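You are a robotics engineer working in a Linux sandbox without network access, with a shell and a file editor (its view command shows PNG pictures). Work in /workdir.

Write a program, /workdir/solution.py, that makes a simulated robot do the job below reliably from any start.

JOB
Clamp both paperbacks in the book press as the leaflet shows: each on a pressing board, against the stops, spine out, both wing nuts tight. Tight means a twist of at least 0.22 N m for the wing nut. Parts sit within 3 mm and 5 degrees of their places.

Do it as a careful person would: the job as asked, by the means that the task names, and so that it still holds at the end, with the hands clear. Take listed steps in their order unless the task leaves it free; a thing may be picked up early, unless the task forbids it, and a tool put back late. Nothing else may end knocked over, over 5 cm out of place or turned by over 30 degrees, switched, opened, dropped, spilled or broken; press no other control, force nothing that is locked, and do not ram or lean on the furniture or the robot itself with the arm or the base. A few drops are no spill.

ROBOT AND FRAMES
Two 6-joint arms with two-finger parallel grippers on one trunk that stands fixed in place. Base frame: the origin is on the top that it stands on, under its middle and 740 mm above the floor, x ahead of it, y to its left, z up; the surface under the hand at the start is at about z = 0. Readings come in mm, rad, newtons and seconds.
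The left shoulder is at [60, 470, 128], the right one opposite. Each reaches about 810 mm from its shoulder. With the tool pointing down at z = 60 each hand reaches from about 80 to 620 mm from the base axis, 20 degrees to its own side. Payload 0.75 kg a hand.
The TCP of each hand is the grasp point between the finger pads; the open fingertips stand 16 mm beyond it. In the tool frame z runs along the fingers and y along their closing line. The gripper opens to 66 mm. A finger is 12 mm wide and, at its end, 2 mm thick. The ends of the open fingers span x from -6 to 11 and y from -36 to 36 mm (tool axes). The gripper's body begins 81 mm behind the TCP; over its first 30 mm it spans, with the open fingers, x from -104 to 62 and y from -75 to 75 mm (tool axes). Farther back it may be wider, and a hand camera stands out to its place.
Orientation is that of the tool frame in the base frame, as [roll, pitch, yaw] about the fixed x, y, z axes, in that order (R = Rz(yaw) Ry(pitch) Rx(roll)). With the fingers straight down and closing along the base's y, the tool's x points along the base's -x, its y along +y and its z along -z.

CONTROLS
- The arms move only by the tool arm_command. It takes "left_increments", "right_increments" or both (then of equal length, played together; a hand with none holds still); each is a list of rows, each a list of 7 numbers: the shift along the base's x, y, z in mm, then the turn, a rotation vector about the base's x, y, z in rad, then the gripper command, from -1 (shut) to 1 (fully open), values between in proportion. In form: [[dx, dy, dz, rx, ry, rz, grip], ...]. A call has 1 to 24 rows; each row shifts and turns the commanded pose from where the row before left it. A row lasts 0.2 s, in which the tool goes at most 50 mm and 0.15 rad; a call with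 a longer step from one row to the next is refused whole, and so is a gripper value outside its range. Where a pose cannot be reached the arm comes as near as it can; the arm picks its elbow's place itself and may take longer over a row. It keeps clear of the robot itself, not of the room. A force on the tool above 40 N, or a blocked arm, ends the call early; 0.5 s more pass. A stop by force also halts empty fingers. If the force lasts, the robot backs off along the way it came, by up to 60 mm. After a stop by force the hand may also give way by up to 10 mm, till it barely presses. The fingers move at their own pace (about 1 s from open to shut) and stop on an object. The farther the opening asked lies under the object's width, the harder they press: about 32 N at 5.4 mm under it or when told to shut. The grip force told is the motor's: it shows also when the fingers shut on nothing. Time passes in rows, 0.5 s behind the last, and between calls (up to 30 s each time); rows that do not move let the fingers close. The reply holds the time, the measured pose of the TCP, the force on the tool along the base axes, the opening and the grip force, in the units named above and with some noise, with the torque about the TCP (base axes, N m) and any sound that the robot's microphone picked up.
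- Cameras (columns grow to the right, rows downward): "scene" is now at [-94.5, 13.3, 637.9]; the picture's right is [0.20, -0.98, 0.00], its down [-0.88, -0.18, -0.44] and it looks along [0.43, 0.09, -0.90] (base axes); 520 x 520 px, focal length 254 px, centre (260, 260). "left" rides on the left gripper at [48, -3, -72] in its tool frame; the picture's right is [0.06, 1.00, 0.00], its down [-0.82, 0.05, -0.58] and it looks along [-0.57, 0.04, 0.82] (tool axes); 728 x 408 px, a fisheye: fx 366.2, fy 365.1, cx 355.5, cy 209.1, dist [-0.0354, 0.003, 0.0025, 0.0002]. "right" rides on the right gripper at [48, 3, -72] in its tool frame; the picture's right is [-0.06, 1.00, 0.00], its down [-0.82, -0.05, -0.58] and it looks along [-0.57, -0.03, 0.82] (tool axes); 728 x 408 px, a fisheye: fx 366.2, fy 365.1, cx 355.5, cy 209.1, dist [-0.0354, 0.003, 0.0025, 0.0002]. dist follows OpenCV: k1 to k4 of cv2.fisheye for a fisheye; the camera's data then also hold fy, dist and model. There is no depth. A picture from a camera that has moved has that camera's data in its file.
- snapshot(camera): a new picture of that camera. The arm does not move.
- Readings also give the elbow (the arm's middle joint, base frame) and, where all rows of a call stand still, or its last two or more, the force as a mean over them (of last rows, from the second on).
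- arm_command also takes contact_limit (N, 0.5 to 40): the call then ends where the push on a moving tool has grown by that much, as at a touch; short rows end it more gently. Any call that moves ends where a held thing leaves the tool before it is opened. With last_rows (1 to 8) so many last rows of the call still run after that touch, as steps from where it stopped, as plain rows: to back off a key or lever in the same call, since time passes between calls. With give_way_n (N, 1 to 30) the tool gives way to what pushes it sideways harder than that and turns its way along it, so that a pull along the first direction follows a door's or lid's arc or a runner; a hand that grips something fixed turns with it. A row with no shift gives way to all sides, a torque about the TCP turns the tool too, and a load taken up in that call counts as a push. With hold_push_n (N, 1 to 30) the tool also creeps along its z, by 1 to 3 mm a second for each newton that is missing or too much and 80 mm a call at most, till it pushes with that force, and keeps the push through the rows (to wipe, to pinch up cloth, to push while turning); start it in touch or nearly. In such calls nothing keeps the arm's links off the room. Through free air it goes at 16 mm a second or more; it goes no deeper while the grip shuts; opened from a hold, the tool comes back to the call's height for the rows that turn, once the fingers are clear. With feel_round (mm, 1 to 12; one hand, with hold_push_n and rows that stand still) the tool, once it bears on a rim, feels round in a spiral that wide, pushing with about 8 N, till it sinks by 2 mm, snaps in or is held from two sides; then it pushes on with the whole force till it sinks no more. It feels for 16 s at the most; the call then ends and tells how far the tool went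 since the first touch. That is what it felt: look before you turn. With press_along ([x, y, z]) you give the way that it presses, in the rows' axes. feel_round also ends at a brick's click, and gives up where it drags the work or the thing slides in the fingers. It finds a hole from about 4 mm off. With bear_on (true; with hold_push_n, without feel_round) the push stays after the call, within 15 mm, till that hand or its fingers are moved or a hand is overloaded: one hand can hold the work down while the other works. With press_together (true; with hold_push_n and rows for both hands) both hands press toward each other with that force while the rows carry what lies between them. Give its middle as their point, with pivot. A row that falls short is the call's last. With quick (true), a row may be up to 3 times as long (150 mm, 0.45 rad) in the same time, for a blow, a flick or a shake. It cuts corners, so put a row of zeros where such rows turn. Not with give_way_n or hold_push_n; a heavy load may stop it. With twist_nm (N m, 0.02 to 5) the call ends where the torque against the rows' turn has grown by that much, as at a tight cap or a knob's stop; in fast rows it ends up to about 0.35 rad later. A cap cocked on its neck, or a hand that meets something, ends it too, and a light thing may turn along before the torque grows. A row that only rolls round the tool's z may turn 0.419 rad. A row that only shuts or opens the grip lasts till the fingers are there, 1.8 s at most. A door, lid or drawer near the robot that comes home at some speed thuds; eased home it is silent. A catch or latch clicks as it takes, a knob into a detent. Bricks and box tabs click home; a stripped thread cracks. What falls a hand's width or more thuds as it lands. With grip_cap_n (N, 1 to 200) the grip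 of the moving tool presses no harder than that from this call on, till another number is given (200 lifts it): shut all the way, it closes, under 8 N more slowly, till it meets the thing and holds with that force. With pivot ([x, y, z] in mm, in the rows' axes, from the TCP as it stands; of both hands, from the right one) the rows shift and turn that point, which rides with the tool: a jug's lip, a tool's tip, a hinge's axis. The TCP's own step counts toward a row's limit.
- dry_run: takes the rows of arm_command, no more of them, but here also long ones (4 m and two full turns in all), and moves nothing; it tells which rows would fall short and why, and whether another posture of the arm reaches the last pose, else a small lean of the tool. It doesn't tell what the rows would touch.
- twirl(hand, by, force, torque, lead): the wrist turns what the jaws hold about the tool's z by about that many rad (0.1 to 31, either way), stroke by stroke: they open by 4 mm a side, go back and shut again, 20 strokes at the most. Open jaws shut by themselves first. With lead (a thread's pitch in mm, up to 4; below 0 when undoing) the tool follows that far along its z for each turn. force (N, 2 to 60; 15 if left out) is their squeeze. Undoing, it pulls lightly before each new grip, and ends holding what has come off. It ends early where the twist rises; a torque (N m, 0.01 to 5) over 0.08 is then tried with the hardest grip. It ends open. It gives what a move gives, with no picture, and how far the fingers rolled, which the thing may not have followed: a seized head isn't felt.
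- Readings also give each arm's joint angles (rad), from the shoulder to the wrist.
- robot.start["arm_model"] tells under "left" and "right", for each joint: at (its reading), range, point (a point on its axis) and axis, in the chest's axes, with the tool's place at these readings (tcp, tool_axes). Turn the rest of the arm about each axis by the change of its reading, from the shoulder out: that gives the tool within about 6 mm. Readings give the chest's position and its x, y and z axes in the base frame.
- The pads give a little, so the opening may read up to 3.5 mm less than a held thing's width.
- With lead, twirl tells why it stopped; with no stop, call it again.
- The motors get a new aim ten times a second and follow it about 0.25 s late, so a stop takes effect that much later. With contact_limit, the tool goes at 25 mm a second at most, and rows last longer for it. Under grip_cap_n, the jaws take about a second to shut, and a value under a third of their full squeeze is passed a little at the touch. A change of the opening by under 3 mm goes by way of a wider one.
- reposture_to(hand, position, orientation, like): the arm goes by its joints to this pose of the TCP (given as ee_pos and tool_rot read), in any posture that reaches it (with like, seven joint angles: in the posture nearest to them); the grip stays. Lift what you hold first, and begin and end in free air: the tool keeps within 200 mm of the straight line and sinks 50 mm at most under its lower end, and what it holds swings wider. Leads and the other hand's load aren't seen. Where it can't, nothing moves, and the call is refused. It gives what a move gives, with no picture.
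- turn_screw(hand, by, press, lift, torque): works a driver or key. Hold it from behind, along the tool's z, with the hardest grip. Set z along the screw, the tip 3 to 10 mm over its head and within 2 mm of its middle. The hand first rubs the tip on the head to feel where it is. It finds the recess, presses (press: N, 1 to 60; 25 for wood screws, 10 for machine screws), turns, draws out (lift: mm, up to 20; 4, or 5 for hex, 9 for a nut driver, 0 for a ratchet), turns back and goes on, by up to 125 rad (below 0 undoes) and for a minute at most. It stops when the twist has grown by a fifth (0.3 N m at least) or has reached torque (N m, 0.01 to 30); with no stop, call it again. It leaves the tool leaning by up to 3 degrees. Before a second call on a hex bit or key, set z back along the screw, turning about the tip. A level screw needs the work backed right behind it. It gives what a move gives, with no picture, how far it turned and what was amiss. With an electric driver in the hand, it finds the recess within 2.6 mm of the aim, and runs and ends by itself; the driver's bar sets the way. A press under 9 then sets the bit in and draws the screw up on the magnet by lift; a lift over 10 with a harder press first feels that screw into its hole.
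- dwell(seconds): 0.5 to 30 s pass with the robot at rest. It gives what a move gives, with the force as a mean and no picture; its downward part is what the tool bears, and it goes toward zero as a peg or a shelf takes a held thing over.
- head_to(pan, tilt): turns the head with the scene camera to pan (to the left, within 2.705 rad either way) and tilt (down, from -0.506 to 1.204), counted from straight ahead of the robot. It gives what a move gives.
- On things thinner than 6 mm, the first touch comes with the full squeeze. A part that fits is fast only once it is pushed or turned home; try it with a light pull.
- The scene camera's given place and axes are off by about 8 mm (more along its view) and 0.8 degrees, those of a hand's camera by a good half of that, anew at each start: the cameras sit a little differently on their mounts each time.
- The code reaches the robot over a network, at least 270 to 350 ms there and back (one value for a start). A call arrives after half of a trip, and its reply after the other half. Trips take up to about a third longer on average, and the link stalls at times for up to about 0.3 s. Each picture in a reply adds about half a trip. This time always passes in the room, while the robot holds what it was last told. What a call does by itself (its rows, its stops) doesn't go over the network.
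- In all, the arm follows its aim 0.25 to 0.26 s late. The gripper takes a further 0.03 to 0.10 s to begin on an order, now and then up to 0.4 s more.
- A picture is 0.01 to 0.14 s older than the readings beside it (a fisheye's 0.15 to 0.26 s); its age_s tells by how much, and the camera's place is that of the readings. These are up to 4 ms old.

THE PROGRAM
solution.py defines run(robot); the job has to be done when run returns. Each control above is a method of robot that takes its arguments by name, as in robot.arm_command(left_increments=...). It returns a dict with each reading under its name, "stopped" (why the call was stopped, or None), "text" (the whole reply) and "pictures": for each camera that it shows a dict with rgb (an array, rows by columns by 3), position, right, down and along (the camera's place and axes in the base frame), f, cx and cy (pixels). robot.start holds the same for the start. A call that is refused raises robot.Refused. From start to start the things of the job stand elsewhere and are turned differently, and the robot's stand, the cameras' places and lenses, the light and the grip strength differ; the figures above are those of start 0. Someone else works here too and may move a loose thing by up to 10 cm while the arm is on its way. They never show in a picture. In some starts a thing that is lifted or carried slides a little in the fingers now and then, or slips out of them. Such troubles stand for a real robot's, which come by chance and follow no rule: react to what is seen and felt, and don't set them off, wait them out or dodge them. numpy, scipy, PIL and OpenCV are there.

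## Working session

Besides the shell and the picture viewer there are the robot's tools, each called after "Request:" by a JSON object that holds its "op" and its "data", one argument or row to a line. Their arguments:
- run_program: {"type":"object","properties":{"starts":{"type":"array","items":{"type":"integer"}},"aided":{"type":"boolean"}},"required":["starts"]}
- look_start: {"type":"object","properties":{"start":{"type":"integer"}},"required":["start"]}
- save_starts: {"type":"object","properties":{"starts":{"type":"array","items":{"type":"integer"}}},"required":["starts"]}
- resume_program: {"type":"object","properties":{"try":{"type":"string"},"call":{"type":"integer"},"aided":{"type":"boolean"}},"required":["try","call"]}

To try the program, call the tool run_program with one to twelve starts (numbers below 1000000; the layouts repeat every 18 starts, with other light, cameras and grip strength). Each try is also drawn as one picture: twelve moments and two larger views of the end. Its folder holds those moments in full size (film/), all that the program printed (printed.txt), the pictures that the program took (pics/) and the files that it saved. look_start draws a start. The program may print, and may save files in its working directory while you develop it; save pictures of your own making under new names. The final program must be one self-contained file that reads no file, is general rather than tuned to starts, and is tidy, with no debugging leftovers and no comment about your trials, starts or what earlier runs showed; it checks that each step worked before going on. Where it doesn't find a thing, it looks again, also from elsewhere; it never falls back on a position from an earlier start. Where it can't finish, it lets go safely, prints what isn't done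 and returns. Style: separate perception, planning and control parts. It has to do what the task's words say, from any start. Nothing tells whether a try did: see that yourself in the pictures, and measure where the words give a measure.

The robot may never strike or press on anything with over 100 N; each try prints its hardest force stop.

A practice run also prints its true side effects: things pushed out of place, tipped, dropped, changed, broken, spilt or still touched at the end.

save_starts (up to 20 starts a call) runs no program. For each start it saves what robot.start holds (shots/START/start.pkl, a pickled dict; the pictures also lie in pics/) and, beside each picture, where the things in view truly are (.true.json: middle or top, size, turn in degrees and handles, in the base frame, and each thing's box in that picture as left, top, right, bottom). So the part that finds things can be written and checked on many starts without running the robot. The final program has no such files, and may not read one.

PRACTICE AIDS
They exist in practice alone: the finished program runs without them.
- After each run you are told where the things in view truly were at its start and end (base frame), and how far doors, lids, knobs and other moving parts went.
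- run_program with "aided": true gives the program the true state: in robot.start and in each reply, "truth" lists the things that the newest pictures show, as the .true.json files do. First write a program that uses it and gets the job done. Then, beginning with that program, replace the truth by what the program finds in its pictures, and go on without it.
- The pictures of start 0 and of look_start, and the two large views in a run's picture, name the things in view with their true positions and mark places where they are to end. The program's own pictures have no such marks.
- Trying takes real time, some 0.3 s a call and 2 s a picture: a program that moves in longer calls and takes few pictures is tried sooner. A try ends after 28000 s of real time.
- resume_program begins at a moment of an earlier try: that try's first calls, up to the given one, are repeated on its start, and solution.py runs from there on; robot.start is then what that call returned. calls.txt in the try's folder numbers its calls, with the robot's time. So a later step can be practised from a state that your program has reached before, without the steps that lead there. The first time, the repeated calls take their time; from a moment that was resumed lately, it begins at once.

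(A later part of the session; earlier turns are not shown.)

```bash
cd /workdir && cat src/c_vision.py src/e_world.py
```

```text
# ============================================================================
# Perception: matching shapes with pictures
# ============================================================================

# A colour runs from pale to deep in log(red / green) and log(blue / green), against the table's,
# within a width; then come the middle and the width of its log(brightness).
COLOURS = {
    "blue": ((-0.20, 0.28), (-0.60, 0.55), 0.08, -0.7, 1.6),
    "green": ((-0.28, -0.27), (-0.42, -0.45), 0.13, -0.7, 1.6),
    "pink": ((0.24, 0.07), (0.42, 0.12), 0.075, -0.5, 1.6),
    "board": ((0.21, -0.34), (0.30, -0.50), 0.08, -0.1, 0.6),
    "wood": ((0.22, -0.19), (0.28, -0.26), 0.07, -0.9, 0.7),
    "brass": ((0.22, -0.9), (0.50, -1.9), 0.2, -0.9, 1.8),
    "finger": ((0.0, 0.0), (0.0, 0.1), 0.3, -2.2, 0.9),
    "table": ((0.01, -0.01), (-0.02, 0.04), 0.06, -0.1, 0.38),
}


def log_colours(rgb):
    red, green, blue = np.moveaxis(np.log(cv2.GaussianBlur(np.float32(rgb), (0, 0), 0.6) + 4), 2, 0)
    return np.dstack([red - green, blue - green, green])


def table_colour(rgb):
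    """The commonest bright and nearly grey colour."""
    colours = log_colours(rgb)[::3, ::3].reshape(-1, 3)
    colours = colours[np.abs(colours[:, :2]).max(1) < 0.25]
    return np.median(colours[colours[:, 2] >= np.percentile(colours[:, 2], 75)], axis=0)


class Picture:
    """A camera picture with its lens."""

    def __init__(self, data, white):
        self.data, self.image = data, np.float32(data["rgb"])
        self.colours = log_colours(data["rgb"]) - white
        self.focal = np.array([data["f"], data.get("fy", data["f"])])
        self.centre = np.array([data["cx"], data["cy"]])
        rows, columns = np.indices(self.image.shape[:2])
        self.clear = np.float32(np.hypot(columns - self.centre[0], rows - self.centre[1]) < 375)
        self.clear[:4] = self.clear[-4:] = self.clear[:, :4] = self.clear[:, -4:] = 0
        self.memory = {}

    @property
    def given_pose(self):
        u, _, vt = np.linalg.svd(np.column_stack([self.data[axis] for axis in ("right", "down", "along")]))
        return from_axes(*(u @ vt).T, self.data["position"])

    def stretch(self, angle):
        return np.polyval([*self.data["dist"][::-1], 1], angle ** 2)

    def project(self, points):
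        if "dist" in self.data:
            off = np.hypot(points[..., 0], points[..., 1]) + 1e-9
            angle = np.minimum(np.arctan2(off, points[..., 2]), 1.7)
            scale = angle * self.stretch(angle) / off
        else:
            scale = 1 / np.maximum(points[..., 2], 1)
        return points[..., :2] * scale[..., None] * self.focal + self.centre

    def ray(self, pixel):
        plane = (pixel - self.centre) / self.focal
        off = np.linalg.norm(plane)
        angle = np.arctan(off)
        for _ in range(8 if "dist" in self.data else 0):
            angle = off / self.stretch(angle)
        return np.append(np.sin(angle) * unit(plane), np.cos(angle))

    @staticmethod
    def sample(image, pixels):
        layout = pixels.shape[:-1] + image.shape[2:]
        if not pixels.size:
            return np.zeros(layout)
        return cv2.remap(image, np.float32(pixels).reshape(len(pixels), -1, 2), None, cv2.INTER_LINEAR).reshape(layout)

    def cover(self, points):
        """Leaves out what lies behind the convex body with these corners."""
        pairs = np.array(list(itertools.combinations(points, 2)))
        between = np.linspace(pairs[:, 0], pairs[:, 1], 5).reshape(-1, 3)
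        outline = cv2.convexHull(np.int32(np.round(self.project(between))))
        cv2.fillConvexPoly(self.clear, outline, 0)
        cv2.polylines(self.clear, [outline], True, 0, 9)

    def tint(self, colour):
        """How well each pixel has this colour, from 0 to 1."""
        if colour not in self.memory:
            pale, deep, width, brightness, latitude = COLOURS[colour]
            off, run = self.colours[..., :2] - pale, np.subtract(deep, pale)
            off -= np.clip(off @ run / (run @ run), 0, 1)[..., None] * run
            distance = (off ** 2).sum(2) / width ** 2 + ((self.colours[..., 2] - brightness) / latitude) ** 2
            self.memory[colour] = np.float32(1 / (1 + (distance / 1.6) ** 3))
        return self.memory[colour]

    def slopes(self, colour, blur):
        """The colour's gradient at a scale, 1 on a clean border, and whether the pixel counts."""
        if (colour, blur) not in self.memory:
            weight, smooth = (cv2.GaussianBlur(layer, (0, 0), blur) for layer in (self.clear, self.tint(colour) * self.clear))
            down, across = np.gradient(smooth / np.maximum(weight, 0.02))
            layers = np.dstack([2.5 * blur * across, 2.5 * blur * down, np.ones_like(down)])
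            self.memory[colour, blur] = np.float32(layers * self.clear[..., None])
        return self.memory[colour, blur]


def screened(points, eye, boxes, slack):
    """Which points lie behind one of the boxes, as seen from the eye."""
    way = eye - points
    way = np.where(np.abs(way) < 1e-9, 1e-9, way)[:, None]
    a, b = (boxes[:, 0] + slack - points[:, None]) / way, (boxes[:, 1] - slack - points[:, None]) / way
    enter, leave = np.minimum(a, b).max(2), np.maximum(a, b).min(2)
    return ((enter < leave) & (leave > 0) & (enter < 1)).any(1)


class Sighting:
    """The edges that a shape shows at a pose in the camera's frame, and how they move with it."""

    def __init__(self, picture, shape, pose, screens=(), outline_only=False):
        self.picture, self.shape, self.pose = picture, shape, pose
        eye, edges = inverse(pose)[:3, 3], shape.edges
        view = unit(eye - edges[:, :3])
        one, other = (edges[:, 6:9] * view).sum(1), (edges[:, 9:12] * view).sum(1)
        outline = one * other < 0
        keep = np.where(edges[:, 12] > 0, outline, np.maximum(one, other) > 0.05)
        outline &= edges[:, 13] > 0
        keep &= outline | (not outline_only)
        keep[keep] = ~screened(edges[keep, :3], eye, shape.boxes, 0.4)
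        for screen, place in screens:
            there = inverse(place)
            keep[keep] = ~screened(carry(there @ pose, edges[keep, :3]), there[:3, 3], screen.boxes, 0.2)
        edges, self.outline = edges[keep], outline[keep]
        nudges = [shift(0, 0, 0)] + [from_twist(step) for step in np.diag([1e-2] * 3 + [1e-4] * 3)]
        self.pixels, *moved = picture.project(np.array([carry(pose @ nudge, edges[:, :3]) for nudge in nudges]))
        self.motion = np.stack(moved - self.pixels, axis=2) / ([1e-2] * 3 + [1e-4] * 3)
        self.along = unit((self.motion[..., :3] * edges[:, None, 3:6]).sum(2))
        outward = (self.motion[..., :3] * (edges[:, None, 6:9] + edges[:, None, 9:12])).sum(2)
        self.normals = self.along[:, ::-1] * (1, -1)
        self.normals *= np.where((self.normals * outward).sum(1) < 0, -1, 1)[:, None]
        self.rates = (self.motion * self.normals[..., None]).sum(1)
        self.clear = picture.sample(picture.clear, self.pixels) > 0.9

    def span(self, root):
        """By how many pixels the edges move under twists with this root of their covariance."""
        return np.sqrt(((self.rates @ root) ** 2).sum(1).mean())

    def contrast(self, twists, blur):
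        """For each twist, the evidence that the colour ends at the outline."""
        chosen = np.flatnonzero(self.outline)[::self.outline.sum() // 110 + 1]
        moves = (np.float32(twists) @ np.float32(self.motion[chosen].reshape(-1, 6).T)).reshape(len(twists), -1, 2)
        slopes = self.picture.sample(self.picture.slopes(self.shape.colour, blur), moves + np.float32(self.pixels[chosen]))
        weights = np.column_stack([-self.normals[chosen], np.full(len(chosen), -0.1)])
        return slopes.reshape(len(twists), -1) @ np.float32(weights.ravel()) / max(len(chosen), 1)

    def steepness(self, places):
        """How fast the picture changes across each edge sample, at places half a pixel apart."""
        lines = self.pixels[:, None] + np.r_[places[0] - 0.5, places, places[-1] + 0.5][:, None] * self.normals[:, None]
        profile = sum(self.picture.sample(self.picture.image, lines + side * self.along[:, None]) for side in (-1.5, 0, 1.5)) / 3
        return np.linalg.norm(profile[:, 2:] - profile[:, :-2], axis=2), self.picture.sample(self.picture.clear, lines[:, 1:-1]) > 0.9

    def offsets(self, reach):
        """For each edge sample, how far off the likeliest edge lies in the picture, and its strength."""
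        places = np.arange(-2 * reach - 0.5, 2 * reach + 0.6, 0.5)
        steep, clear = self.steepness(places)
        before, here, after, places = steep[:, :-2], steep[:, 1:-1], steep[:, 2:], places[1:-1]
        peaks = (here >= before) & (here > after) & clear[:, 1:-1]
        merit = peaks * here / (here + 25) * np.exp(-0.5 * (places / reach) ** 2)
        best = np.arange(len(merit)), merit.argmax(1)
        bend = np.minimum(before[best] - 2 * here[best] + after[best], -1e-6)
        offsets = places[best[1]] + 0.5 * np.clip(0.5 * (before[best] - after[best]) / bend, -1, 1)
        return offsets, np.clip((here[best] - 3) / 12, 0, 1) * (merit[best] > 0) * self.clear


def anneal(merit, span, count):
    """The best of random draws from a unit normal that close in till they move the picture by about a pixel."""
    generator, best, scale = np.random.default_rng(0), np.zeros((1, 6)), 1.0
    while True:
        draws = np.vstack([best, best[generator.integers(len(best), size=count)] + scale * generator.normal(size=(count, 6))])
        merits = merit(draws, span * scale) - 0.003 * (draws ** 2).sum(1)
        best = draws[np.argsort(-merits)[:max(4, count // 100)]]
        if span * scale < 2.5:
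            return merits.max(), best[0]
        scale /= 2


def search(picture, shape, pose, covariance, screens=(), count=2400):
    """The pose within the covariance whose outline follows the shape's colour best."""
    sighting, root = Sighting(picture, shape, pose, screens, True), np.linalg.cholesky(covariance)
    if len(sighting.pixels) < 6:
        return -1.0, pose
    size = np.abs(np.linalg.det(np.cov(sighting.pixels.T))) ** 0.25

    def merit(draws, span):
        return sighting.contrast(draws @ root.T, 2 ** int(np.log2(np.clip(min(span, size) / 2.5, 1, 16))))

    best, draw = anneal(merit, sighting.span(root), count)
    return best, pose @ from_twist(root @ draw)


def align(picture, shape, pose, covariance, screens=()):
    """The pose a few pixels off at which the most edges of any colour lie under the shape's."""
    sighting, root = Sighting(picture, shape, pose, screens), np.linalg.cholesky(covariance)
    if sighting.clear.sum() < 6:
        return pose
    root = root * min(1, 6 / sighting.span(root))
    steep, clear = sighting.steepness(np.arange(-20, 20.1, 0.5))
    edges = np.float32(np.where(clear, steep / (steep + 10), 0.3)[sighting.clear])
    rates = np.float32(sighting.rates[sighting.clear] @ root)

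    def merit(draws, span):
        columns = np.clip(np.float32(2 * draws) @ rates.T + 40.5, 0, 80).astype(int)
        return cv2.blur(edges, (2 * int(span / 2) + 1, 1))[np.arange(len(edges)), columns].mean(1)

    return pose @ from_twist(root @ anneal(merit, sighting.span(root), 1200)[1])


class Fit:
    """A shape's pose refined on the picture's edges, with what the picture says about it."""

    def __init__(self, picture, shape, pose, expected, covariance, screens=(), reaches=(4, 3, 2, 2, 1.5, 1.5, 1.2)):
        stiffness = np.linalg.inv(covariance)
        for reach in reaches:
            sighting = Sighting(picture, shape, pose, screens)
            offsets, strength = sighting.offsets(reach)
            pull, step = stiffness @ to_twist(inverse(pose) @ expected), np.zeros(6)
            strength = strength * 2.5 * min(1, 80 / max(strength.sum(), 1))
            for _ in range(4):
                misses = offsets - sighting.rates @ step
                weights = strength / (1 + (2 * misses / reach) ** 2) ** 2
                self.information = sighting.rates.T @ (sighting.rates * weights[:, None])
                step = np.linalg.solve(self.information + stiffness, sighting.rates.T @ (weights * offsets) + pull)
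            pose = pose @ from_twist(step)
        self.pose, self.gradient = pose, sighting.rates.T @ (weights * (offsets - sighting.rates @ step))
        self.surprise = to_twist(inverse(pose) @ expected) @ stiffness @ to_twist(inverse(pose) @ expected)
        self.count = int(sighting.clear.sum())
        self.share = ((np.abs(misses) < 1) & (strength > 0.2 * strength.max(initial=1e-6))).sum() / max(self.count, 1)
        self.contrast = 0.0
        border = sighting.outline & sighting.clear
        if shape.colour and border.any():
            inside, outside = (picture.sample(picture.tint(shape.colour), sighting.pixels[border] + side * sighting.normals[border])
                               for side in (-1.8, 1.8))
            self.contrast = float((inside - outside).mean())
        self.merit, self.support = self.share * self.contrast * min(self.count, 90), self.count * (self.share - 0.5)
        self.good = self.count >= 20 and self.share > 0.55 and self.contrast > (0.04 if self.support > 25 else 0.12)


def match(picture, shape, expected, covariance, screens=()):
    """Finds a shape about its expected pose in the camera's frame."""
    _, pose = search(picture, shape, expected, covariance, screens)
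    _, pose = search(picture, shape, pose, covariance / 16, screens, 800)
    starts = [pose, align(picture, shape, pose, covariance, screens), align(picture, shape, expected, covariance, screens)]
    fits = [Fit(picture, shape, start, expected, covariance, screens) for start in starts]
    return max(fits, key=lambda fit: (fit.good, fit.support - fit.surprise))


def blobs(picture, camera, shape, height, most):
    """Places at a height over the table where the picture has much of a shape's colour."""
    size = np.sort(np.ptp(shape.bounds, axis=0))[1] * picture.focal[0] / (camera[2, 3] * 1.3)
    density = cv2.GaussianBlur(picture.tint(shape.colour) * picture.clear, (0, 0), max(1.5, size / 3))
    window = np.ones((2 * int(size / 2) + 5,) * 2)
    peaks = np.argwhere((density == cv2.dilate(density, window)) & (density > 0.06))
    places = []
    for row, column in peaks[np.argsort(-density[tuple(peaks.T)])]:
        ray = camera[:3, :3] @ picture.ray(np.array([column, row]))
        place = camera[:3, 3] + ray * (height - camera[2, 3]) / min(ray[2], -1e-3)
        if 40 < place[0] < 760 and abs(place[1]) < 680:
            places.append(place)
    return places[:most]


def discover(picture, camera, shape, rests, screens=(), most=8):
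    """Fits of a shape that lies anywhere in view in one of these resting poses, the best first."""
    middle, trials = shape.bounds.mean(0), []
    size = np.linalg.norm(np.ptp(shape.bounds, axis=0))
    for rest in rests:
        centre = carry(rest, middle)
        doubt = spread((size / 10, size / 10, 4), (1, 1, 7), inverse(rest) @ shift(centre))
        for place, yaw in itertools.product(blobs(picture, camera, shape, centre[2], most), np.arange(0, 360, 20) * DEG):
            pose = inverse(camera) @ shift(place) @ turn(yaw * Z) @ shift(-centre) @ rest
            trials.append((*search(picture, shape, pose, doubt, screens, 250), doubt))
    fits, tried = [], []
    for _, pose, doubt in sorted(trials, key=lambda trial: -trial[0]):
        gaps = [separation(pose, other) for other in tried]
        if len(tried) < 12 and all(distance > size / 8 or angle > 0.5 for distance, angle in gaps):
            tried.append(pose)
            fits.append(match(picture, shape, pose, doubt / 2, screens))
    return sorted(fits, key=lambda fit: -fit.merit)


def title_first(picture, pose):
    """A book's pose in the camera's frame, turned over if the title on its spine isn't at the -x end."""
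    spine = np.array([[(end * x, -BOOK_WIDTH / 2, z) for x in range(8, 53, 2) for z in (-2, 0, 2)] for end in (-1, 1)])
    busy = picture.sample(np.float32(picture.colours[..., 2]), picture.project(carry(pose, spine))).std(1)
    return pose if busy[0] > busy[1] else pose @ turn(np.pi * Y)


def rack_under(green, pink):
    """The pose of the parts holder if the books at these poses stand in it, else None."""
    across = (pink - green)[:3, 3]
    normals = [np.sign(book[:3, 2] @ across) * book[:3, 2] for book in (green, pink)]
    if abs(np.linalg.norm(across) - 55) > 12 or max(angle_between(normal, across) for normal in normals) > 0.35:
        return None
    frame = flat(*(green + pink)[:2, 3] / 2, 0, np.arctan2(*np.sum(normals, axis=0)[1::-1]))
    return frame @ shift(*-np.mean(list(RACK_SLOTS.values()), axis=0), 0)


def find_leaflet(picture, camera):
    """The pose of a sheet with three rows of three dark drawings, or None."""
    brightness = np.float32(picture.colours[..., 2])
    darkness = cv2.morphologyEx(brightness, cv2.MORPH_BLACKHAT, np.ones((25, 25)))
    ink = cv2.GaussianBlur(np.clip(darkness / 0.4, 0, 1), (0, 0), 1.5)
    places = np.array(list(itertools.product(range(300, 800, 8), range(-500, 500, 8), [0])))
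    marks = np.vstack([leaflet_marks(0, 0), leaflet_marks(-52, -22), leaflet_marks(52, -22)])
    best, found = 0.62, None
    for yaw in np.arange(-150, -29, 5) * DEG:
        points = carry(inverse(camera), places[:, None] + carry(turn(yaw * Z), marks))
        seen = picture.sample(ink, picture.project(points))
        merit = seen[:, :9].mean(1) - seen[:, 9:].mean(1)
        if merit.max() > best:
            best, found = merit.max(), flat(*places[merit.argmax()], yaw)
    return found


# ============================================================================
# Perception: one estimate of the things and of the arms' and cameras' errors
# ============================================================================

class World:
    """A Kalman filter over poses. Each error is a twist in the frame of its own pose.

    A hand's true pose is that of its joint readings plus constant offsets, moved by
    a slack that changes as the arm moves. The pose of a thing that a hand or the press
    carries is kept in the carrier's frame.
    """

    SLACK = spread(0.9, 0.22)
    PICTURE = spread(0.15, 0.12)

    def __init__(self, drives):
        self.drives, self.values, self.slots, self.covariance = drives, {}, {}, np.zeros((0, 0))
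        self.carrier, self.last = {}, {}
        self.put("scene", np.eye(4), spread((8, 8, 14), 0.9))
        for hand, drive in drives.items():
            self.put((hand, "offsets"), np.zeros(6), np.diag(np.array([0.8, 1.0, 1.2, 2.2, 2.0, 3.0]) * DEG) ** 2)
            self.put((hand, "slack"), np.eye(4), self.SLACK)
            self.put((hand, "mount"), MOUNTS[hand], spread(4.5, 0.5))
            self.last[hand] = drive.arm.tool(drive.joints)

    @property
    def things(self):
        return [key for key in self.values if isinstance(key, Thing)]

    def put(self, key, value, covariance):
        """Sets a value afresh, with no ties to the others."""
        if key not in self.slots:
            self.slots[key] = slice(len(self.covariance), len(self.covariance) + 6)
            self.covariance = np.pad(self.covariance, (0, 6))
        slot = self.slots[key]
        self.covariance[slot] = self.covariance[:, slot] = 0
        self.values[key], self.covariance[slot, slot] = value, covariance

    def doubt(self, key, covariance):
        self.covariance[self.slots[key], self.slots[key]] += covariance

    def upright(self, thing, mm, degrees):
        """A covariance along and about the base's axes at a thing's middle, in the thing's frame."""
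        pose = self.pose(thing)
        return spread(mm, degrees, inverse(pose) @ shift(carry(pose, thing.shape.bounds.mean(0))))

    def catch_up(self):
        """Lets the slack of each hand fade and renew with the way that it has gone."""
        for hand, drive in self.drives.items():
            now, key = drive.arm.tool(drive.joints), (hand, "slack")
            distance, angle = separation(now, self.last[hand])
            kept = np.exp(-distance / 120 - angle / 0.6)
            self.values[key], self.last[hand] = from_twist(kept * to_twist(self.values[key])), now
            self.covariance[self.slots[key]] *= kept
            self.covariance[:, self.slots[key]] *= kept
            self.doubt(key, (1 - kept ** 2) * self.SLACK + (distance > 0) * spread(0.25, 0.05))

    def tool(self, hand):
        self.catch_up()
        drive = self.drives[hand]
        return drive.arm.tool(drive.joints + self.values[hand, "offsets"]) @ self.values[hand, "slack"]

    def joints_for(self, hand, poses):
        """The joint readings at which the tool truly has these poses, and the reach left over."""
        joints, spare = self.drives[hand].arm.solve(np.asarray(poses) @ inverse(self.values[hand, "slack"]))
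        return joints - self.values[hand, "offsets"], spare

    def pose(self, thing):
        """Where a thing, or the tool of a named hand, is in the base frame."""
        if thing in HANDS:
            return self.tool(thing)
        return self.pose(self.carrier[thing]) @ self.values[thing] if thing in self.carrier else self.values[thing]

    def held(self, hand):
        return next((thing for thing, carrier in self.carrier.items() if carrier == hand), None)

    def holder(self, thing):
        return self.carrier[thing] if self.carrier.get(thing) in HANDS else None

    def place(self, thing, pose, mm, degrees, carrier=None):
        """Takes a thing to be at a pose in the base frame, or in that of its carrier."""
        self.carrier.pop(thing, None)
        if carrier:
            self.carrier[thing] = carrier
        self.put(thing, pose, np.zeros((6, 6)))
        self.doubt(thing, self.upright(thing, mm, degrees))

    def forget(self, thing):
        self.carrier.pop(thing, None)
        self.values.pop(thing, None)

    def effect(self, key, pose):
        """How the errors move a pose whose own error has this key, as base-frame twists."""
        rates = np.zeros((6, len(self.covariance)))
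        rates[:, self.slots[key]] = adjoint(pose)
        return rates

    def effects(self, thing):
        """How all errors move a thing or a named hand's tool."""
        if thing in HANDS:
            drive, rates = self.drives[thing], self.effect((thing, "slack"), self.tool(thing))
            rates[:, self.slots[thing, "offsets"]] = drive.arm.screws(drive.joints + self.values[thing, "offsets"])
            return rates
        return self.effect(thing, self.pose(thing)) + (self.effects(self.carrier[thing]) if thing in self.carrier else 0)

    def camera(self, name, picture):
        if name == "scene":
            return picture.given_pose @ self.values[name]
        return self.tool(name) @ self.values[name, "mount"]

    def relation(self, name, picture, thing):
        """A thing's pose in a camera's frame, and how the errors move it in its own frame."""
        camera, pose = self.camera(name, picture), self.pose(thing)
        rates = self.effect(name, camera) if name == "scene" else self.effect((name, "mount"), camera) + self.effects(name)
        return inverse(camera) @ pose, adjoint(inverse(pose)) @ (self.effects(thing) - rates)

    def weigh(self, fit, relation):
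        """The fit's pull on the errors, its gain, and how unlikely it is."""
        expected, rates = relation
        prior = rates @ self.covariance @ rates.T + self.PICTURE
        gain = np.linalg.inv(np.eye(6) + fit.information @ prior)
        pull = gain @ (fit.information @ to_twist(inverse(expected) @ fit.pose) + fit.gradient)
        return pull, gain @ fit.information, pull @ prior @ pull

    def absorb(self, fit, name, picture, thing):
        """Takes in the fit of a thing, or of a named hand's fingers."""
        total = np.zeros(len(self.covariance))
        for _ in range(3):
            expected, rates = self.relation(name, picture, thing)
            pull, gain, _ = self.weigh(fit, (expected, rates))
            step = self.covariance @ rates.T @ (pull + gain @ rates @ total) - total
            total += step
            for key, value in self.values.items():
                part = step[self.slots[key]]
                self.values[key] = value + part if value.ndim == 1 else value @ from_twist(part)
        shared = self.covariance @ rates.T
        self.covariance -= shared @ gain @ shared.T
        self.covariance = (self.covariance + self.covariance.T) / 2
```

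```bash
cd /workdir && cat src/e2_eyes.py src/d_kin.py src/g_route.py src/i_plan.py
```

```text
class Eyes:
    """Takes pictures and keeps the world's estimate up with them."""

    def __init__(self, link, world):
        self.link, self.world = link, world
        pictures = link.readings["pictures"]
        self.white = {name: table_colour(data["rgb"]) for name, data in pictures.items()}

    def picture(self, name, mask=True):
        picture = Picture(self.link.call("snapshot", camera=name)["pictures"][name], self.white[name])
        picture.name = name
        if mask and name in HANDS:
            for side in (-1, 1):
                corners = on_finger(FINGER, self.world.drives[name].gap, side)
                picture.cover(carry(inverse(self.world.values[name, "mount"]), corners))
        return picture

    def screens(self, picture, but=()):
        """What may hide a thing from the camera, with poses in the camera's frame."""
        world = self.world
        solids = [(thing.shape, world.pose(thing)) for thing in world.things if thing not in but]
        solids += [(hand_shape(round(drive.gap)), world.tool(hand)) for hand, drive in world.drives.items() if hand != picture.name]
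        camera = inverse(world.camera(picture.name, picture))
        return [(shape, camera @ pose) for shape, pose in solids]

    def check_fingers(self, hand):
        """Finds where the camera sits on a hand from the outline of the open fingers."""
        picture = self.picture(hand, mask=False)
        expected, rates = self.world.relation(hand, picture, hand)
        doubt = 2 * rates @ self.world.covariance @ rates.T + spread(0.3, 0.2)
        fit = match(picture, fingers_shape(self.world.drives[hand].gap), expected, doubt)
        if fit.share > 0.7:
            self.world.absorb(fit, hand, picture, hand)
        return fit.share > 0.7

    def taken(self, thing, pose):
        """Whether another thing of the same kind is known to be at this pose."""
        return any(clearance(thing.shape, pose, other.shape, self.world.pose(other)) < -2
                   or np.linalg.norm((pose - self.world.pose(other))[:3, 3]) < 21
                   for other in self.world.things if other is not thing and other.name == thing.name)

    def see(self, picture, thing, roving=True):
        """Looks for a thing about where it should be; if roving, also where it may have got to."""
        world, screens = self.world, self.screens(picture, [thing])
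        expected, rates = relation = world.relation(picture.name, picture, thing)
        doubt = 2 * rates @ world.covariance @ rates.T + spread(0.5, 0.4)
        if world.holder(thing):
            leeway = spread((4, 1, 4), (2, 10, 2), inverse(world.values[thing]))
        elif thing in world.carrier:
            leeway = world.upright(thing, (6, 6, 4), (3, 3, 4))
        else:
            leeway = world.upright(thing, (40, 40, 4), (2.5, 2.5, 15))
        fit = match(picture, thing.shape, expected, doubt, screens)
        if roving and (fit.share < 0.75 or not fit.good):
            wider = match(picture, thing.shape, expected, doubt + leeway, screens)
            if wider.good and wider.support > max(fit.support + 12, 10):
                fit = wider
        if not fit.good or self.taken(thing, world.camera(picture.name, picture) @ fit.pose):
            return None
        if world.weigh(fit, relation)[2] > 25:
            if not roving or fit.support < 10:
                return None
            world.doubt(thing, leeway)
        world.absorb(fit, picture.name, picture, thing)
        return fit

    def look(self, name, *things, besides=()):
        """Takes a picture and tells whether the things are all seen in it; others are used if they show."""
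        picture = self.picture(name)
        seen = [self.see(picture, thing) for thing in things]
        for thing in besides:
            self.see(picture, thing, roving=False)
        return all(seen)

    def find(self, picture, things, floors=(10.0,)):
        """Searches the whole picture for things of one kind that aren't known, resting at about these heights."""
        world, missing = self.world, [thing for thing in things if thing not in self.world.values]
        if not missing:
            return
        camera, shape, screens = world.camera(picture.name, picture), things[0].shape, self.screens(picture)
        rests = [shift(floor * Z) @ rest for floor in floors for rest in things[0].rests]
        solids = [(other.shape, world.pose(other)) for other in world.things if other.rests]
        for fit in discover(picture, camera, shape, rests, screens):
            inside = any(clearance(shape, camera @ fit.pose, *solid) < -7 for solid in solids)
            if missing and fit.good and fit.share > 0.7 and not inside and not self.taken(missing[0], camera @ fit.pose):
                thing, pose = missing.pop(0), title_first(picture, fit.pose) if shape.colour in BOOK_THICK else fit.pose
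                world.place(thing, camera @ pose, (40, 40, 11), (3, 3, 10))
                world.absorb(Fit(picture, shape, pose, pose, spread(8, 4), screens), picture.name, picture, thing)

    def bare_table(self, picture):
        """A test of where this scene picture shows nothing but the table, with room round it."""
        bare = cv2.medianBlur(np.uint8(picture.tint("table") > 0.3), 3)
        bare, camera = np.float32(cv2.erode(bare, np.ones((15, 15)))), inverse(self.world.camera("scene", picture))
        return lambda points: picture.sample(bare, picture.project(carry(camera, points))) > 0.5


class Kinematics:
    """Closed-form model of one arm, taken from the robot's own description of it.

    Its joint angles are the readings with their signs made alike for both arms.
    """

    def __init__(self, model, chest):
        self.used = [i for i, axis in enumerate(model["axis"]) if any(axis)]
        frame, axes, points = shift(chest), [], []
        for i in self.used:
            axis, point = unit(model["axis"][i]), np.array(model["point"][i])
            axes.append(frame[:3, :3] @ axis)
            points.append(carry(frame, point))
            frame = frame @ turn(-model["at"][i] * axis, point)
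        tool = frame @ from_axes(*model["tool_axes"], model["tcp"])
        self.signs = np.sign(np.sum(axes, axis=1))
        self.limits = np.sort(np.array(model["range"])[self.used] * self.signs[:, None])
        self.shoulder = points[1]
        self.upper = (points[2] - points[1]) * (1, 0, 1)
        self.fore = np.linalg.norm(points[4] - points[2])
        self.hand = np.linalg.norm(tool[:3, 3] - points[4])
        self.flange = np.round(tool[:3, :3])
        self.span = np.linalg.norm(self.upper) + self.fore

    def frames(self, joints):
        """Poses of the six links, each with its origin on its joint, and of the tool."""
        frame, result = shift(self.shoulder), []
        offsets = (0 * Z, 0 * Z, self.upper, 0 * Z, self.fore * Z, 0 * Z)
        for angle, axis, offset in zip(joints, (Z, Y, Y, Z, Y, Z), offsets):
            frame = frame @ shift(offset) @ turn(angle * axis)
            result.append(frame)
        return result + [frame @ from_axes(*self.flange.T, self.hand * Z)]

    def tool(self, joints):
        return self.frames(joints)[-1]

    def screws(self, joints):
        """Base-frame twists of the tool for a unit turn of each joint, as columns."""
        return np.column_stack([adjoint(frame)[:, column] for frame, column in zip(self.frames(joints), (5, 4, 4, 5, 4, 5))])

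    def solve(self, poses):
        """Elbow-up joint angles for one pose or many, and the reach that is left over."""
        poses = np.asarray(poses)
        arm = poses[..., :3, 3] - self.hand * poses[..., :3, 2] - self.shoulder
        radius, length = np.hypot(arm[..., 0], arm[..., 1]), np.linalg.norm(arm, axis=-1)
        upper, crook = np.linalg.norm(self.upper), np.arctan2(self.upper[0], self.upper[2])
        bend = np.arccos(np.clip((length ** 2 - upper ** 2 - self.fore ** 2) / (2 * upper * self.fore), -1, 1))
        rise = np.arctan2(radius, arm[..., 2]) - np.arctan2(self.fore * np.sin(bend), upper + self.fore * np.cos(bend))
        heading = np.arctan2(arm[..., 1], arm[..., 0])
        forearm = Rotation.from_euler("ZY", np.stack([heading, rise + bend], -1)).as_matrix()
        wrist = np.swapaxes(forearm, -1, -2) @ poses[..., :3, :3] @ self.flange.T
        joints = np.stack([heading, rise - crook, bend + crook,
                           np.arctan2(wrist[..., 1, 2], wrist[..., 0, 2]),
                           np.arccos(np.clip(wrist[..., 2, 2], -1, 1)),
                           np.arctan2(wrist[..., 2, 1], -wrist[..., 2, 0])], -1)
        return joints, self.span - length

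    def room(self, joints):
        """The least distance of any joint from its end stops."""
        return np.minimum(joints - self.limits[:, 0], self.limits[:, 1] - joints).min(-1)


# ============================================================================
# Planning: room to move
# ============================================================================

def box_distance(points, boxes):
    """The least distance of the points from the boxes; below 0 if one is inside."""
    out = np.abs(points[:, None] - boxes.mean(1)) - np.ptp(boxes, axis=1) / 2
    return (np.linalg.norm(np.maximum(out, 0), axis=2) + np.minimum(out.max(2), 0)).min()


def clearance(shape, pose, other, other_pose, enough=40.0):
    """The distance between two solids, up to what is enough."""
    least, relative = enough, inverse(other_pose) @ pose
    for one, two, seen in ((shape, other, relative), (other, shape, inverse(relative))):
        points = carry(seen, one.hull)
        points = points[((points > two.bounds[0] - enough) & (points < two.bounds[1] + enough)).all(1)]
        if len(points):
            least = min(least, box_distance(points, two.boxes))
    return least


class Router:
    """Finds free ways for an arm among the things, the robot's body and the other arm."""

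    SPARE_REACH, SPARE_ANGLE = 24.0, 0.1

    def __init__(self, world):
        self.world, self.body = world, body_shape([drive.arm.shoulder for drive in world.drives.values()])
        self.forearm = forearm_shape(world.drives["left"].arm.fore)

    def limbs(self, hand, joints, gap, load=None):
        """The solids of an arm at these readings; load is a shape with its pose in the tool frame."""
        frames = self.world.drives[hand].arm.frames(joints + self.world.values[hand, "offsets"])
        tool = frames[-1] @ self.world.values[hand, "slack"]
        solids = [(hand_shape(round(gap)), tool), (self.forearm, frames[2])]
        return solids + ([(load[0], tool @ load[1])] if load else [])

    def load(self, hand):
        thing = self.world.held(hand)
        return (thing.shape, self.world.values[thing]) if thing else None

    def obstacles(self, but=(), beside=None):
        """The solids in the room; with a hand named, also the arm that works beside it."""
        world = self.world
        solids = [(thing.shape, world.pose(thing)) for thing in world.things if thing not in but and not world.holder(thing)]
        for hand, drive in world.drives.items():
            if beside not in (hand, None):
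                solids += self.limbs(hand, drive.joints, drive.gap, self.load(hand))
        return solids + [(self.body, np.eye(4))]

    @staticmethod
    def room(solids, obstacles, floor=0.0):
        heights = [carry(pose, shape.hull)[:, 2].min() - floor for shape, pose in solids]
        return min(heights + [clearance(*solid, *obstacle) for solid in solids for obstacle in obstacles])

    def allows(self, hand, joints, spare):
        within = self.world.drives[hand].arm.room(joints) > self.SPARE_ANGLE
        return (spare > self.SPARE_REACH) & within & (joints[..., 4] > 0.25) & (np.abs(joints[..., 3]) < 2.2)

    def line(self, hand, start, goal):
        """Joint readings along the straight way between two tool poses."""
        distance, angle = separation(start, goal)
        count = int(max(distance / 6, angle / 0.04)) + 2
        return self.world.joints_for(hand, [blend(start, goal, share) for share in np.linspace(0, 1, count)])[0]

    def drawn_in(self, hand, pose):
        """A tool pose moved towards the shoulder as far as the arm's reach asks."""
        inward = unit((self.world.drives[hand].arm.shoulder - carry(pose, -200 * Z)) * (1, 1, 0))
        poses = np.array([shift(drawn * inward) @ pose for drawn in range(0, 200, 4)])
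        return poses[np.argmax(self.world.joints_for(hand, poses)[1] > self.SPARE_REACH)]

    def way_out(self, hand, pose, height, aside):
        """The way from a tool pose up to a height and then aside towards the arm's shoulder, as legs."""
        top = self.drawn_in(hand, shift(max(height - pose[2, 3], 0) * Z) @ pose)
        outward = np.sign(self.world.drives[hand].arm.shoulder[1]) * Y
        return [self.line(hand, pose, top), self.line(hand, top, self.drawn_in(hand, shift(aside * outward) @ top))]

    def ways(self, hand, goal):
        """Ways to a tool pose as legs of joint readings: direct, over ever greater heights, and round by the shoulder."""
        arm = self.world.drives[hand].arm
        for aside, height, detour in itertools.product((0, 130), (0, 200, 260, 320, 380), (False, True)):
            out, back = (self.way_out(hand, pose, height, aside) for pose in (self.world.tool(hand), goal))
            corners = [out[-1][-1], back[-1][-1]]
            if detour:
                middle = np.mean(corners, axis=0)
                corners.insert(1, np.array([middle[0], -0.45, 1.75, 0, 1.75, middle[5]]))
            across = [np.linspace(a, b, int(np.abs(a - b).max() / 0.03) + 2) for a, b in zip(corners, corners[1:])]
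            legs = out + across + [leg[::-1] for leg in back[::-1]]
            legs = [leg for leg in legs if np.ptp(leg, axis=0).max() > 1e-4] or legs[-1:]
            if all(np.abs(np.diff(leg, axis=0)).max() < 0.3 and arm.room(leg).min() > 0 for leg in legs):
                yield legs

    def route(self, hand, goal):
        """The first way to a tool pose that keeps the widest margin; None if all are too tight."""
        drive, obstacles, load = self.world.drives[hand], self.obstacles(beside=hand), self.load(hand)

        @functools.cache
        def room_and_place(joints):
            joints = np.array(joints)
            return self.room(self.limbs(hand, joints, drive.gap, load), obstacles, 25.0), drive.arm.tool(joints)[:3, 3]

        ends = [room_and_place(tuple(joints)) for joints in (drive.joints, self.world.joints_for(hand, goal)[0])]

        def free(joints, margin):
            room, place = room_and_place(tuple(joints))
            return room >= min([margin] + [near - 3 + margin / 160 * np.linalg.norm(place - end) for near, end in ends])

        ways = list(self.ways(hand, goal))
        for margin, legs in itertools.product((25, 15, 8), ways):
            if all(free(joints, margin) for joints in np.vstack(legs)[::3]):
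                return legs
        return None


# ============================================================================
# Planning: which hand takes a thing how, and where it hands the thing over
# ============================================================================

# A thing's poses that one grasp has to serve, the first being where it rests
Stop = collections.namedtuple("Stop", "poses cost")
Leg = collections.namedtuple("Leg", "hand grasp stop final")

# Turning a nut with the fingertips: their gap, the roll before they meet the wings, and the wrist's range
STROKE_GAP, FREE_ROLL, ROLL_END = 24.0, 52 * DEG, 2.9


def stop_at(pose, cost=0.0, rise=40.0):
    return Stop(np.array([pose, shift(rise / 2 * Z) @ pose, shift(rise * Z) @ pose]), cost)


def lowest(shape, pose):
    return carry(pose, shape.hull)[:, 2].min()


class Planner:
    """Chooses hands, grasps and places by reach and by room."""

    LOW_THINGS, REGRASP = 36.0, 7.0
    TIPS = np.array([(-2.6, 0, FINGERTIP), (7.3, 0, FINGERTIP)])
    BODY = np.array([(62, 22, -62), (-104, 30, -81), (40, 75, -81), (-40, 75, -81)])

    def __init__(self, world, router):
        self.world, self.router = world, router

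    def strain(self, hand, tools):
        """How awkward these tool poses are; infinite where the arm can't take them."""
        joints, spare = self.world.joints_for(hand, tools.reshape(-1, 4, 4))
        up, height = tools[..., 2, :3].reshape(-1, 3), tools[..., 2, 3].ravel()
        body = height + (up[:, [0, 2]] @ self.BODY[:, [0, 2]].T - np.abs(up[:, 1:2]) * self.BODY[:, 1]).min(1)
        room = self.world.drives[hand].arm.room(joints)
        cost = np.maximum(60 - spare, 0) / 10 + 5 * np.maximum(0.35 - room, 0) + np.arccos(np.clip(-up[:, 2], -1, 1))
        cost += np.maximum(np.abs(joints[:, 3]) - 1, 0) + np.maximum(70 - body, 0) / 20
        return np.where(self.router.allows(hand, joints, spare) & (body > self.LOW_THINGS), cost, np.inf).reshape(tools.shape[:-2])

    def roomy(self, hand, tools, gap, but=(), margin=3.0):
        """Whether the hand and its forearm keep off the things at all these tool poses."""
        obstacles = self.router.obstacles(but)
        return all(self.router.room(self.router.limbs(hand, joints, gap), obstacles, -margin - 3) > margin
                   for joints in self.world.joints_for(hand, tools)[0])

    def choose(self, options, but=(), gap=66.0, margin=3.0):
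        """Of (cost, hand, tool poses) the cheapest that can be done, as (hand, tool poses)."""
        options = [(cost + self.strain(hand, np.array(tools)).max(), hand, tools) for cost, hand, tools in options]
        for cost, hand, tools in sorted(options, key=lambda option: option[0]):
            if np.isfinite(cost) and self.roomy(hand, tools, gap, but, margin):
                return hand, tools
        return None, None

    def viewpoint(self, hand, point, distance, unlike=()):
        """A tool pose from which the hand's camera looks at a point, near the present one or unlike others."""
        options, now = [], self.world.tool(hand)
        for heading, lean in itertools.product(np.arange(0, 360, 30) * DEG, np.array([0, 20, 35]) * DEG):
            tool = turn(heading * Z) @ turn(lean * Y) @ pointing(0 * Z, Y, -Z)
            tool = shift(point - carry(tool @ MOUNTS[hand], distance * Z)) @ tool
            turns = [separation(tool, other)[1] for other in unlike]
            options.append((-3 * min(*turns, 1.6) if turns else 2 * separation(tool, now)[1], hand, [tool]))
        _, tools = self.choose(options, margin=25.0)
        return tools and tools[0]

    def turner(self, nut):
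        """The hand that can roll right round with its fingertips at a nut, and its lean as a rotation vector."""
        leans = [0 * Z] + [lean * DEG * np.array([np.cos(heading), np.sin(heading), 0])
                           for lean in range(4, 33, 4) for heading in np.arange(0, 360, 15) * DEG]
        options = []
        for hand, lean in itertools.product(HANDS, leans):
            tool = between_wings(self.world.pose(nut), lean)
            rolls = np.linspace(-ROLL_END, ROLL_END, 12) - self.world.joints_for(hand, tool)[0][5]
            options.append((60 * lean @ lean, hand, [tool @ turn(roll * Z) for roll in rolls]))
        hand, tools = self.choose(options, [nut], STROKE_GAP)
        return hand, hand and angle_between(tools[0][:3, 2], -Z) * unit(np.cross(tools[0][:3, 2], Z))

    def free_places(self, thing, bare):
        """Stops on the bare table where a thing may be set down."""
        places = np.array(list(itertools.product(range(-20, 500, 30), range(-300, 301, 30), [0])))
        stops = []
        for rest, yaw in itertools.product(thing.rests, np.arange(0, 360, 30) * DEG):
            pose = turn(yaw * Z) @ rest
            footprint = carry(pose, thing.shape.hull) * (1, 1, 0)
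            stops += [stop_at(shift(place) @ pose, self.REGRASP) for place in places[bare(places[:, None] + footprint).all(1)]]
        return stops

    def next_leg(self, thing, targets, between=()):
        """The first leg of the cheapest way that takes a thing to one of the targets, by way of other places if need be."""
        pose, holder = self.world.pose(thing), self.world.holder(thing)
        ways = [(hand, grasp) for hand in HANDS for grasp in thing.grasps]
        if holder:
            tool = inverse(self.world.values[thing])
            alike = min(range(len(ways)), key=lambda i: np.dot((1, 60), separation(ways[i][1].pose, tool)))
            ways.append((holder, ways[alike][1]._replace(pose=tool)))
        stops = [stop_at(pose), *targets, *between]
        final = np.isin(np.arange(len(stops)), np.arange(len(targets)) + 1)
        poses, costs = np.array([stop.poses for stop in stops]), np.array([stop.cost for stop in stops])
        floors = np.array([lowest(thing.shape, stop.poses[0]) for stop in stops])
        table = np.zeros((len(stops), len(ways)))
        for i, (hand, grasp) in enumerate(ways):
            tools = np.concatenate([poses @ grasp.pose, poses[:, :1] @ grasp.pose @ shift(-30 * Z)], axis=1)
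            strain = self.strain(hand, tools).max(1)
            tips = tools[:, 0, 2, 3] + (tools[:, 0, 2, :3] @ self.TIPS.T).min(1)
            allowed = (tips > floors - 2.5) & (final | (strain < 4.5) | (np.arange(len(stops)) == 0))
            table[:, i] = np.where(allowed, strain + grasp.cost / 2, np.inf)
        if holder:
            table[0] = [np.inf] * (len(ways) - 1) + [0]
        for _ in range(400):
            chain = self.cheapest(table, costs, final)
            if chain is None:
                break
            tight = [(stop, way) for stop, way in chain
                     if not (holder and stop == 0)
                     and not self.serves(thing, stops[stop], *ways[way], -0.5 if final[stop] or stop == 0 else 12.0)]
            if not tight:
                return Leg(*ways[chain[0][1]], stops[chain[1][0]], final[chain[1][0]])
            for stop, way in tight:
                table[stop, way] = np.inf
        return None

    def serves(self, thing, stop, hand, grasp, margin):
        """Whether there is room for a grasp at a stop."""
        tools = [stop.poses[0] @ grasp.pose, stop.poses[-1] @ grasp.pose]
        return self.roomy(hand, tools, grasp.opening, [thing], margin)

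    @staticmethod
    def cheapest(table, costs, final):
        """The cheapest chain of (stop, way) pairs from stop 0 to a final stop."""
        to_go = np.where(final, costs, np.inf)
        for _ in range(2):
            held = (table + to_go[:, None]).min(0)
            to_go = np.where(final, costs, costs + (table + held).min(1))
            to_go[0] = np.inf
        stop, chain = 0, []
        while not final[stop]:
            held = (table + to_go[:, None]).min(0)
            way = (table[stop] + held).argmin()
            if not np.isfinite(table[stop, way] + held[way]):
                return None
            chain += [(stop, way), ((table[:, way] + to_go).argmin(), way)]
            stop = chain[-1][0]
        return chain


def plate_stops(press, height):
    """A board or the platen at its height in the press, either way round, and over the studs."""
    levels = (height, STUD_TOP, STUD_TOP + 12)
    return [Stop(np.array([press @ flat(0, 0, level, yaw) for level in levels]), 0.0) for yaw in (0, np.pi)]


def wiggle(size):
    """Shifts and turns that rub a plate's two holes round on the studs."""
    k = np.arange(1, 23)
    sizes = size * np.interp(k, (0, 4, 10, 19, 22), (0, 0, 1, 1, 0))
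    return np.column_stack([0.8 * sizes * np.cos(1.05 * k), sizes * np.sin(1.05 * k), sizes * np.sin(0.65 * k) / 130])


def guesses():
    """Shifts and turns at which to try a plate on the studs, the likeliest first."""
    steps = sorted(itertools.product((0, -1, 1), repeat=3), key=lambda step: np.abs(step).sum())
    return np.array([steps[0], *steps[:15]]) * (2.4, 2.4, DEG)


BOOK_SHORT = 20.0


def book_tilted(book, height, tilt):
    """In the press's frame: a book that stands on its fore edge, short of the stops, with the spine raised."""
    return turn(-tilt * X, np.array([0, STOP_Y - BOOK_SHORT, height])) @ shift(-BOOK_SHORT * Y) @ book_seat(book, height)


def book_seat(book, height):
    return shift(0, STOP_Y - BOOK_WIDTH / 2, height + book.shape.bounds[1, 2])


def book_stops(press, book, height):
    stops = []
    for tilt in np.array([30, 37, 44, 51]) * DEG:
        tilted = book_tilted(book, height, tilt)
        spine = np.array([0, -BOOK_WIDTH / 2, 0])
        lowered = shift(carry(book_tilted(book, height, 0), spine) - carry(tilted, spine) - 20 * Y) @ tilted @ shift(20 * Z)
        stops.append(Stop(press @ np.array([tilted, lowered, shift(25 * Z) @ tilted @ shift(-50 * Y)]), abs(tilt - 37 * DEG) * 6))
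    return stops


def book_face(side):
    """In a book's frame, the middle of its spine (side 0) or of an end, with y pointing into the book."""
    return flat(side * BOOK_LENGTH / 2, 0, 0, side * np.pi / 2) if side else shift(0, -BOOK_WIDTH / 2, 0)


def pushes(face, short):
    """Ways to push a face to this pose with both fingertips, from so far short of it."""
    options = []
    for hand, lean in itertools.product(HANDS, np.array([0, 10, 22, 35, 50, 60]) * DEG):
        tool = turn(lean * X) @ pointing(0 * Z, -X, -Z)
        tool = shift(-2 * Z - carry(tool, (-3, 0, FINGERTIP))) @ tool
        options.append((4 * abs(lean - 22 * DEG), hand, [face @ shift(y * Y) @ tool for y in (-short, 0)]))
    return options


def on_stud(side, level, yaw=0.0):
    return flat(side * STUD_X, 0, level, yaw)


def nut_stops(press, sides):
    """A nut on one of these studs at any turn: where its thread starts, and over the stud."""
    return [Stop(press @ np.array([on_stud(side, level, yaw) for level in (THREAD_START, STUD_TOP + 8, STUD_TOP + 24)]), 0.0)
            for side in sides for yaw in np.arange(0, 360, 15) * DEG]


def between_wings(nut, lean):
    """The tool pose with the fingertips on either side of a nut's hub, leaning by a rotation vector."""
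    height = 11 + 9 * np.linalg.norm(lean)
    return shift(carry(nut, height * Z)) @ turn(lean) @ flat(0, 0, FINGERTIP, yaw_of(nut)) @ pointing(0 * Z, Y, -Z)
```

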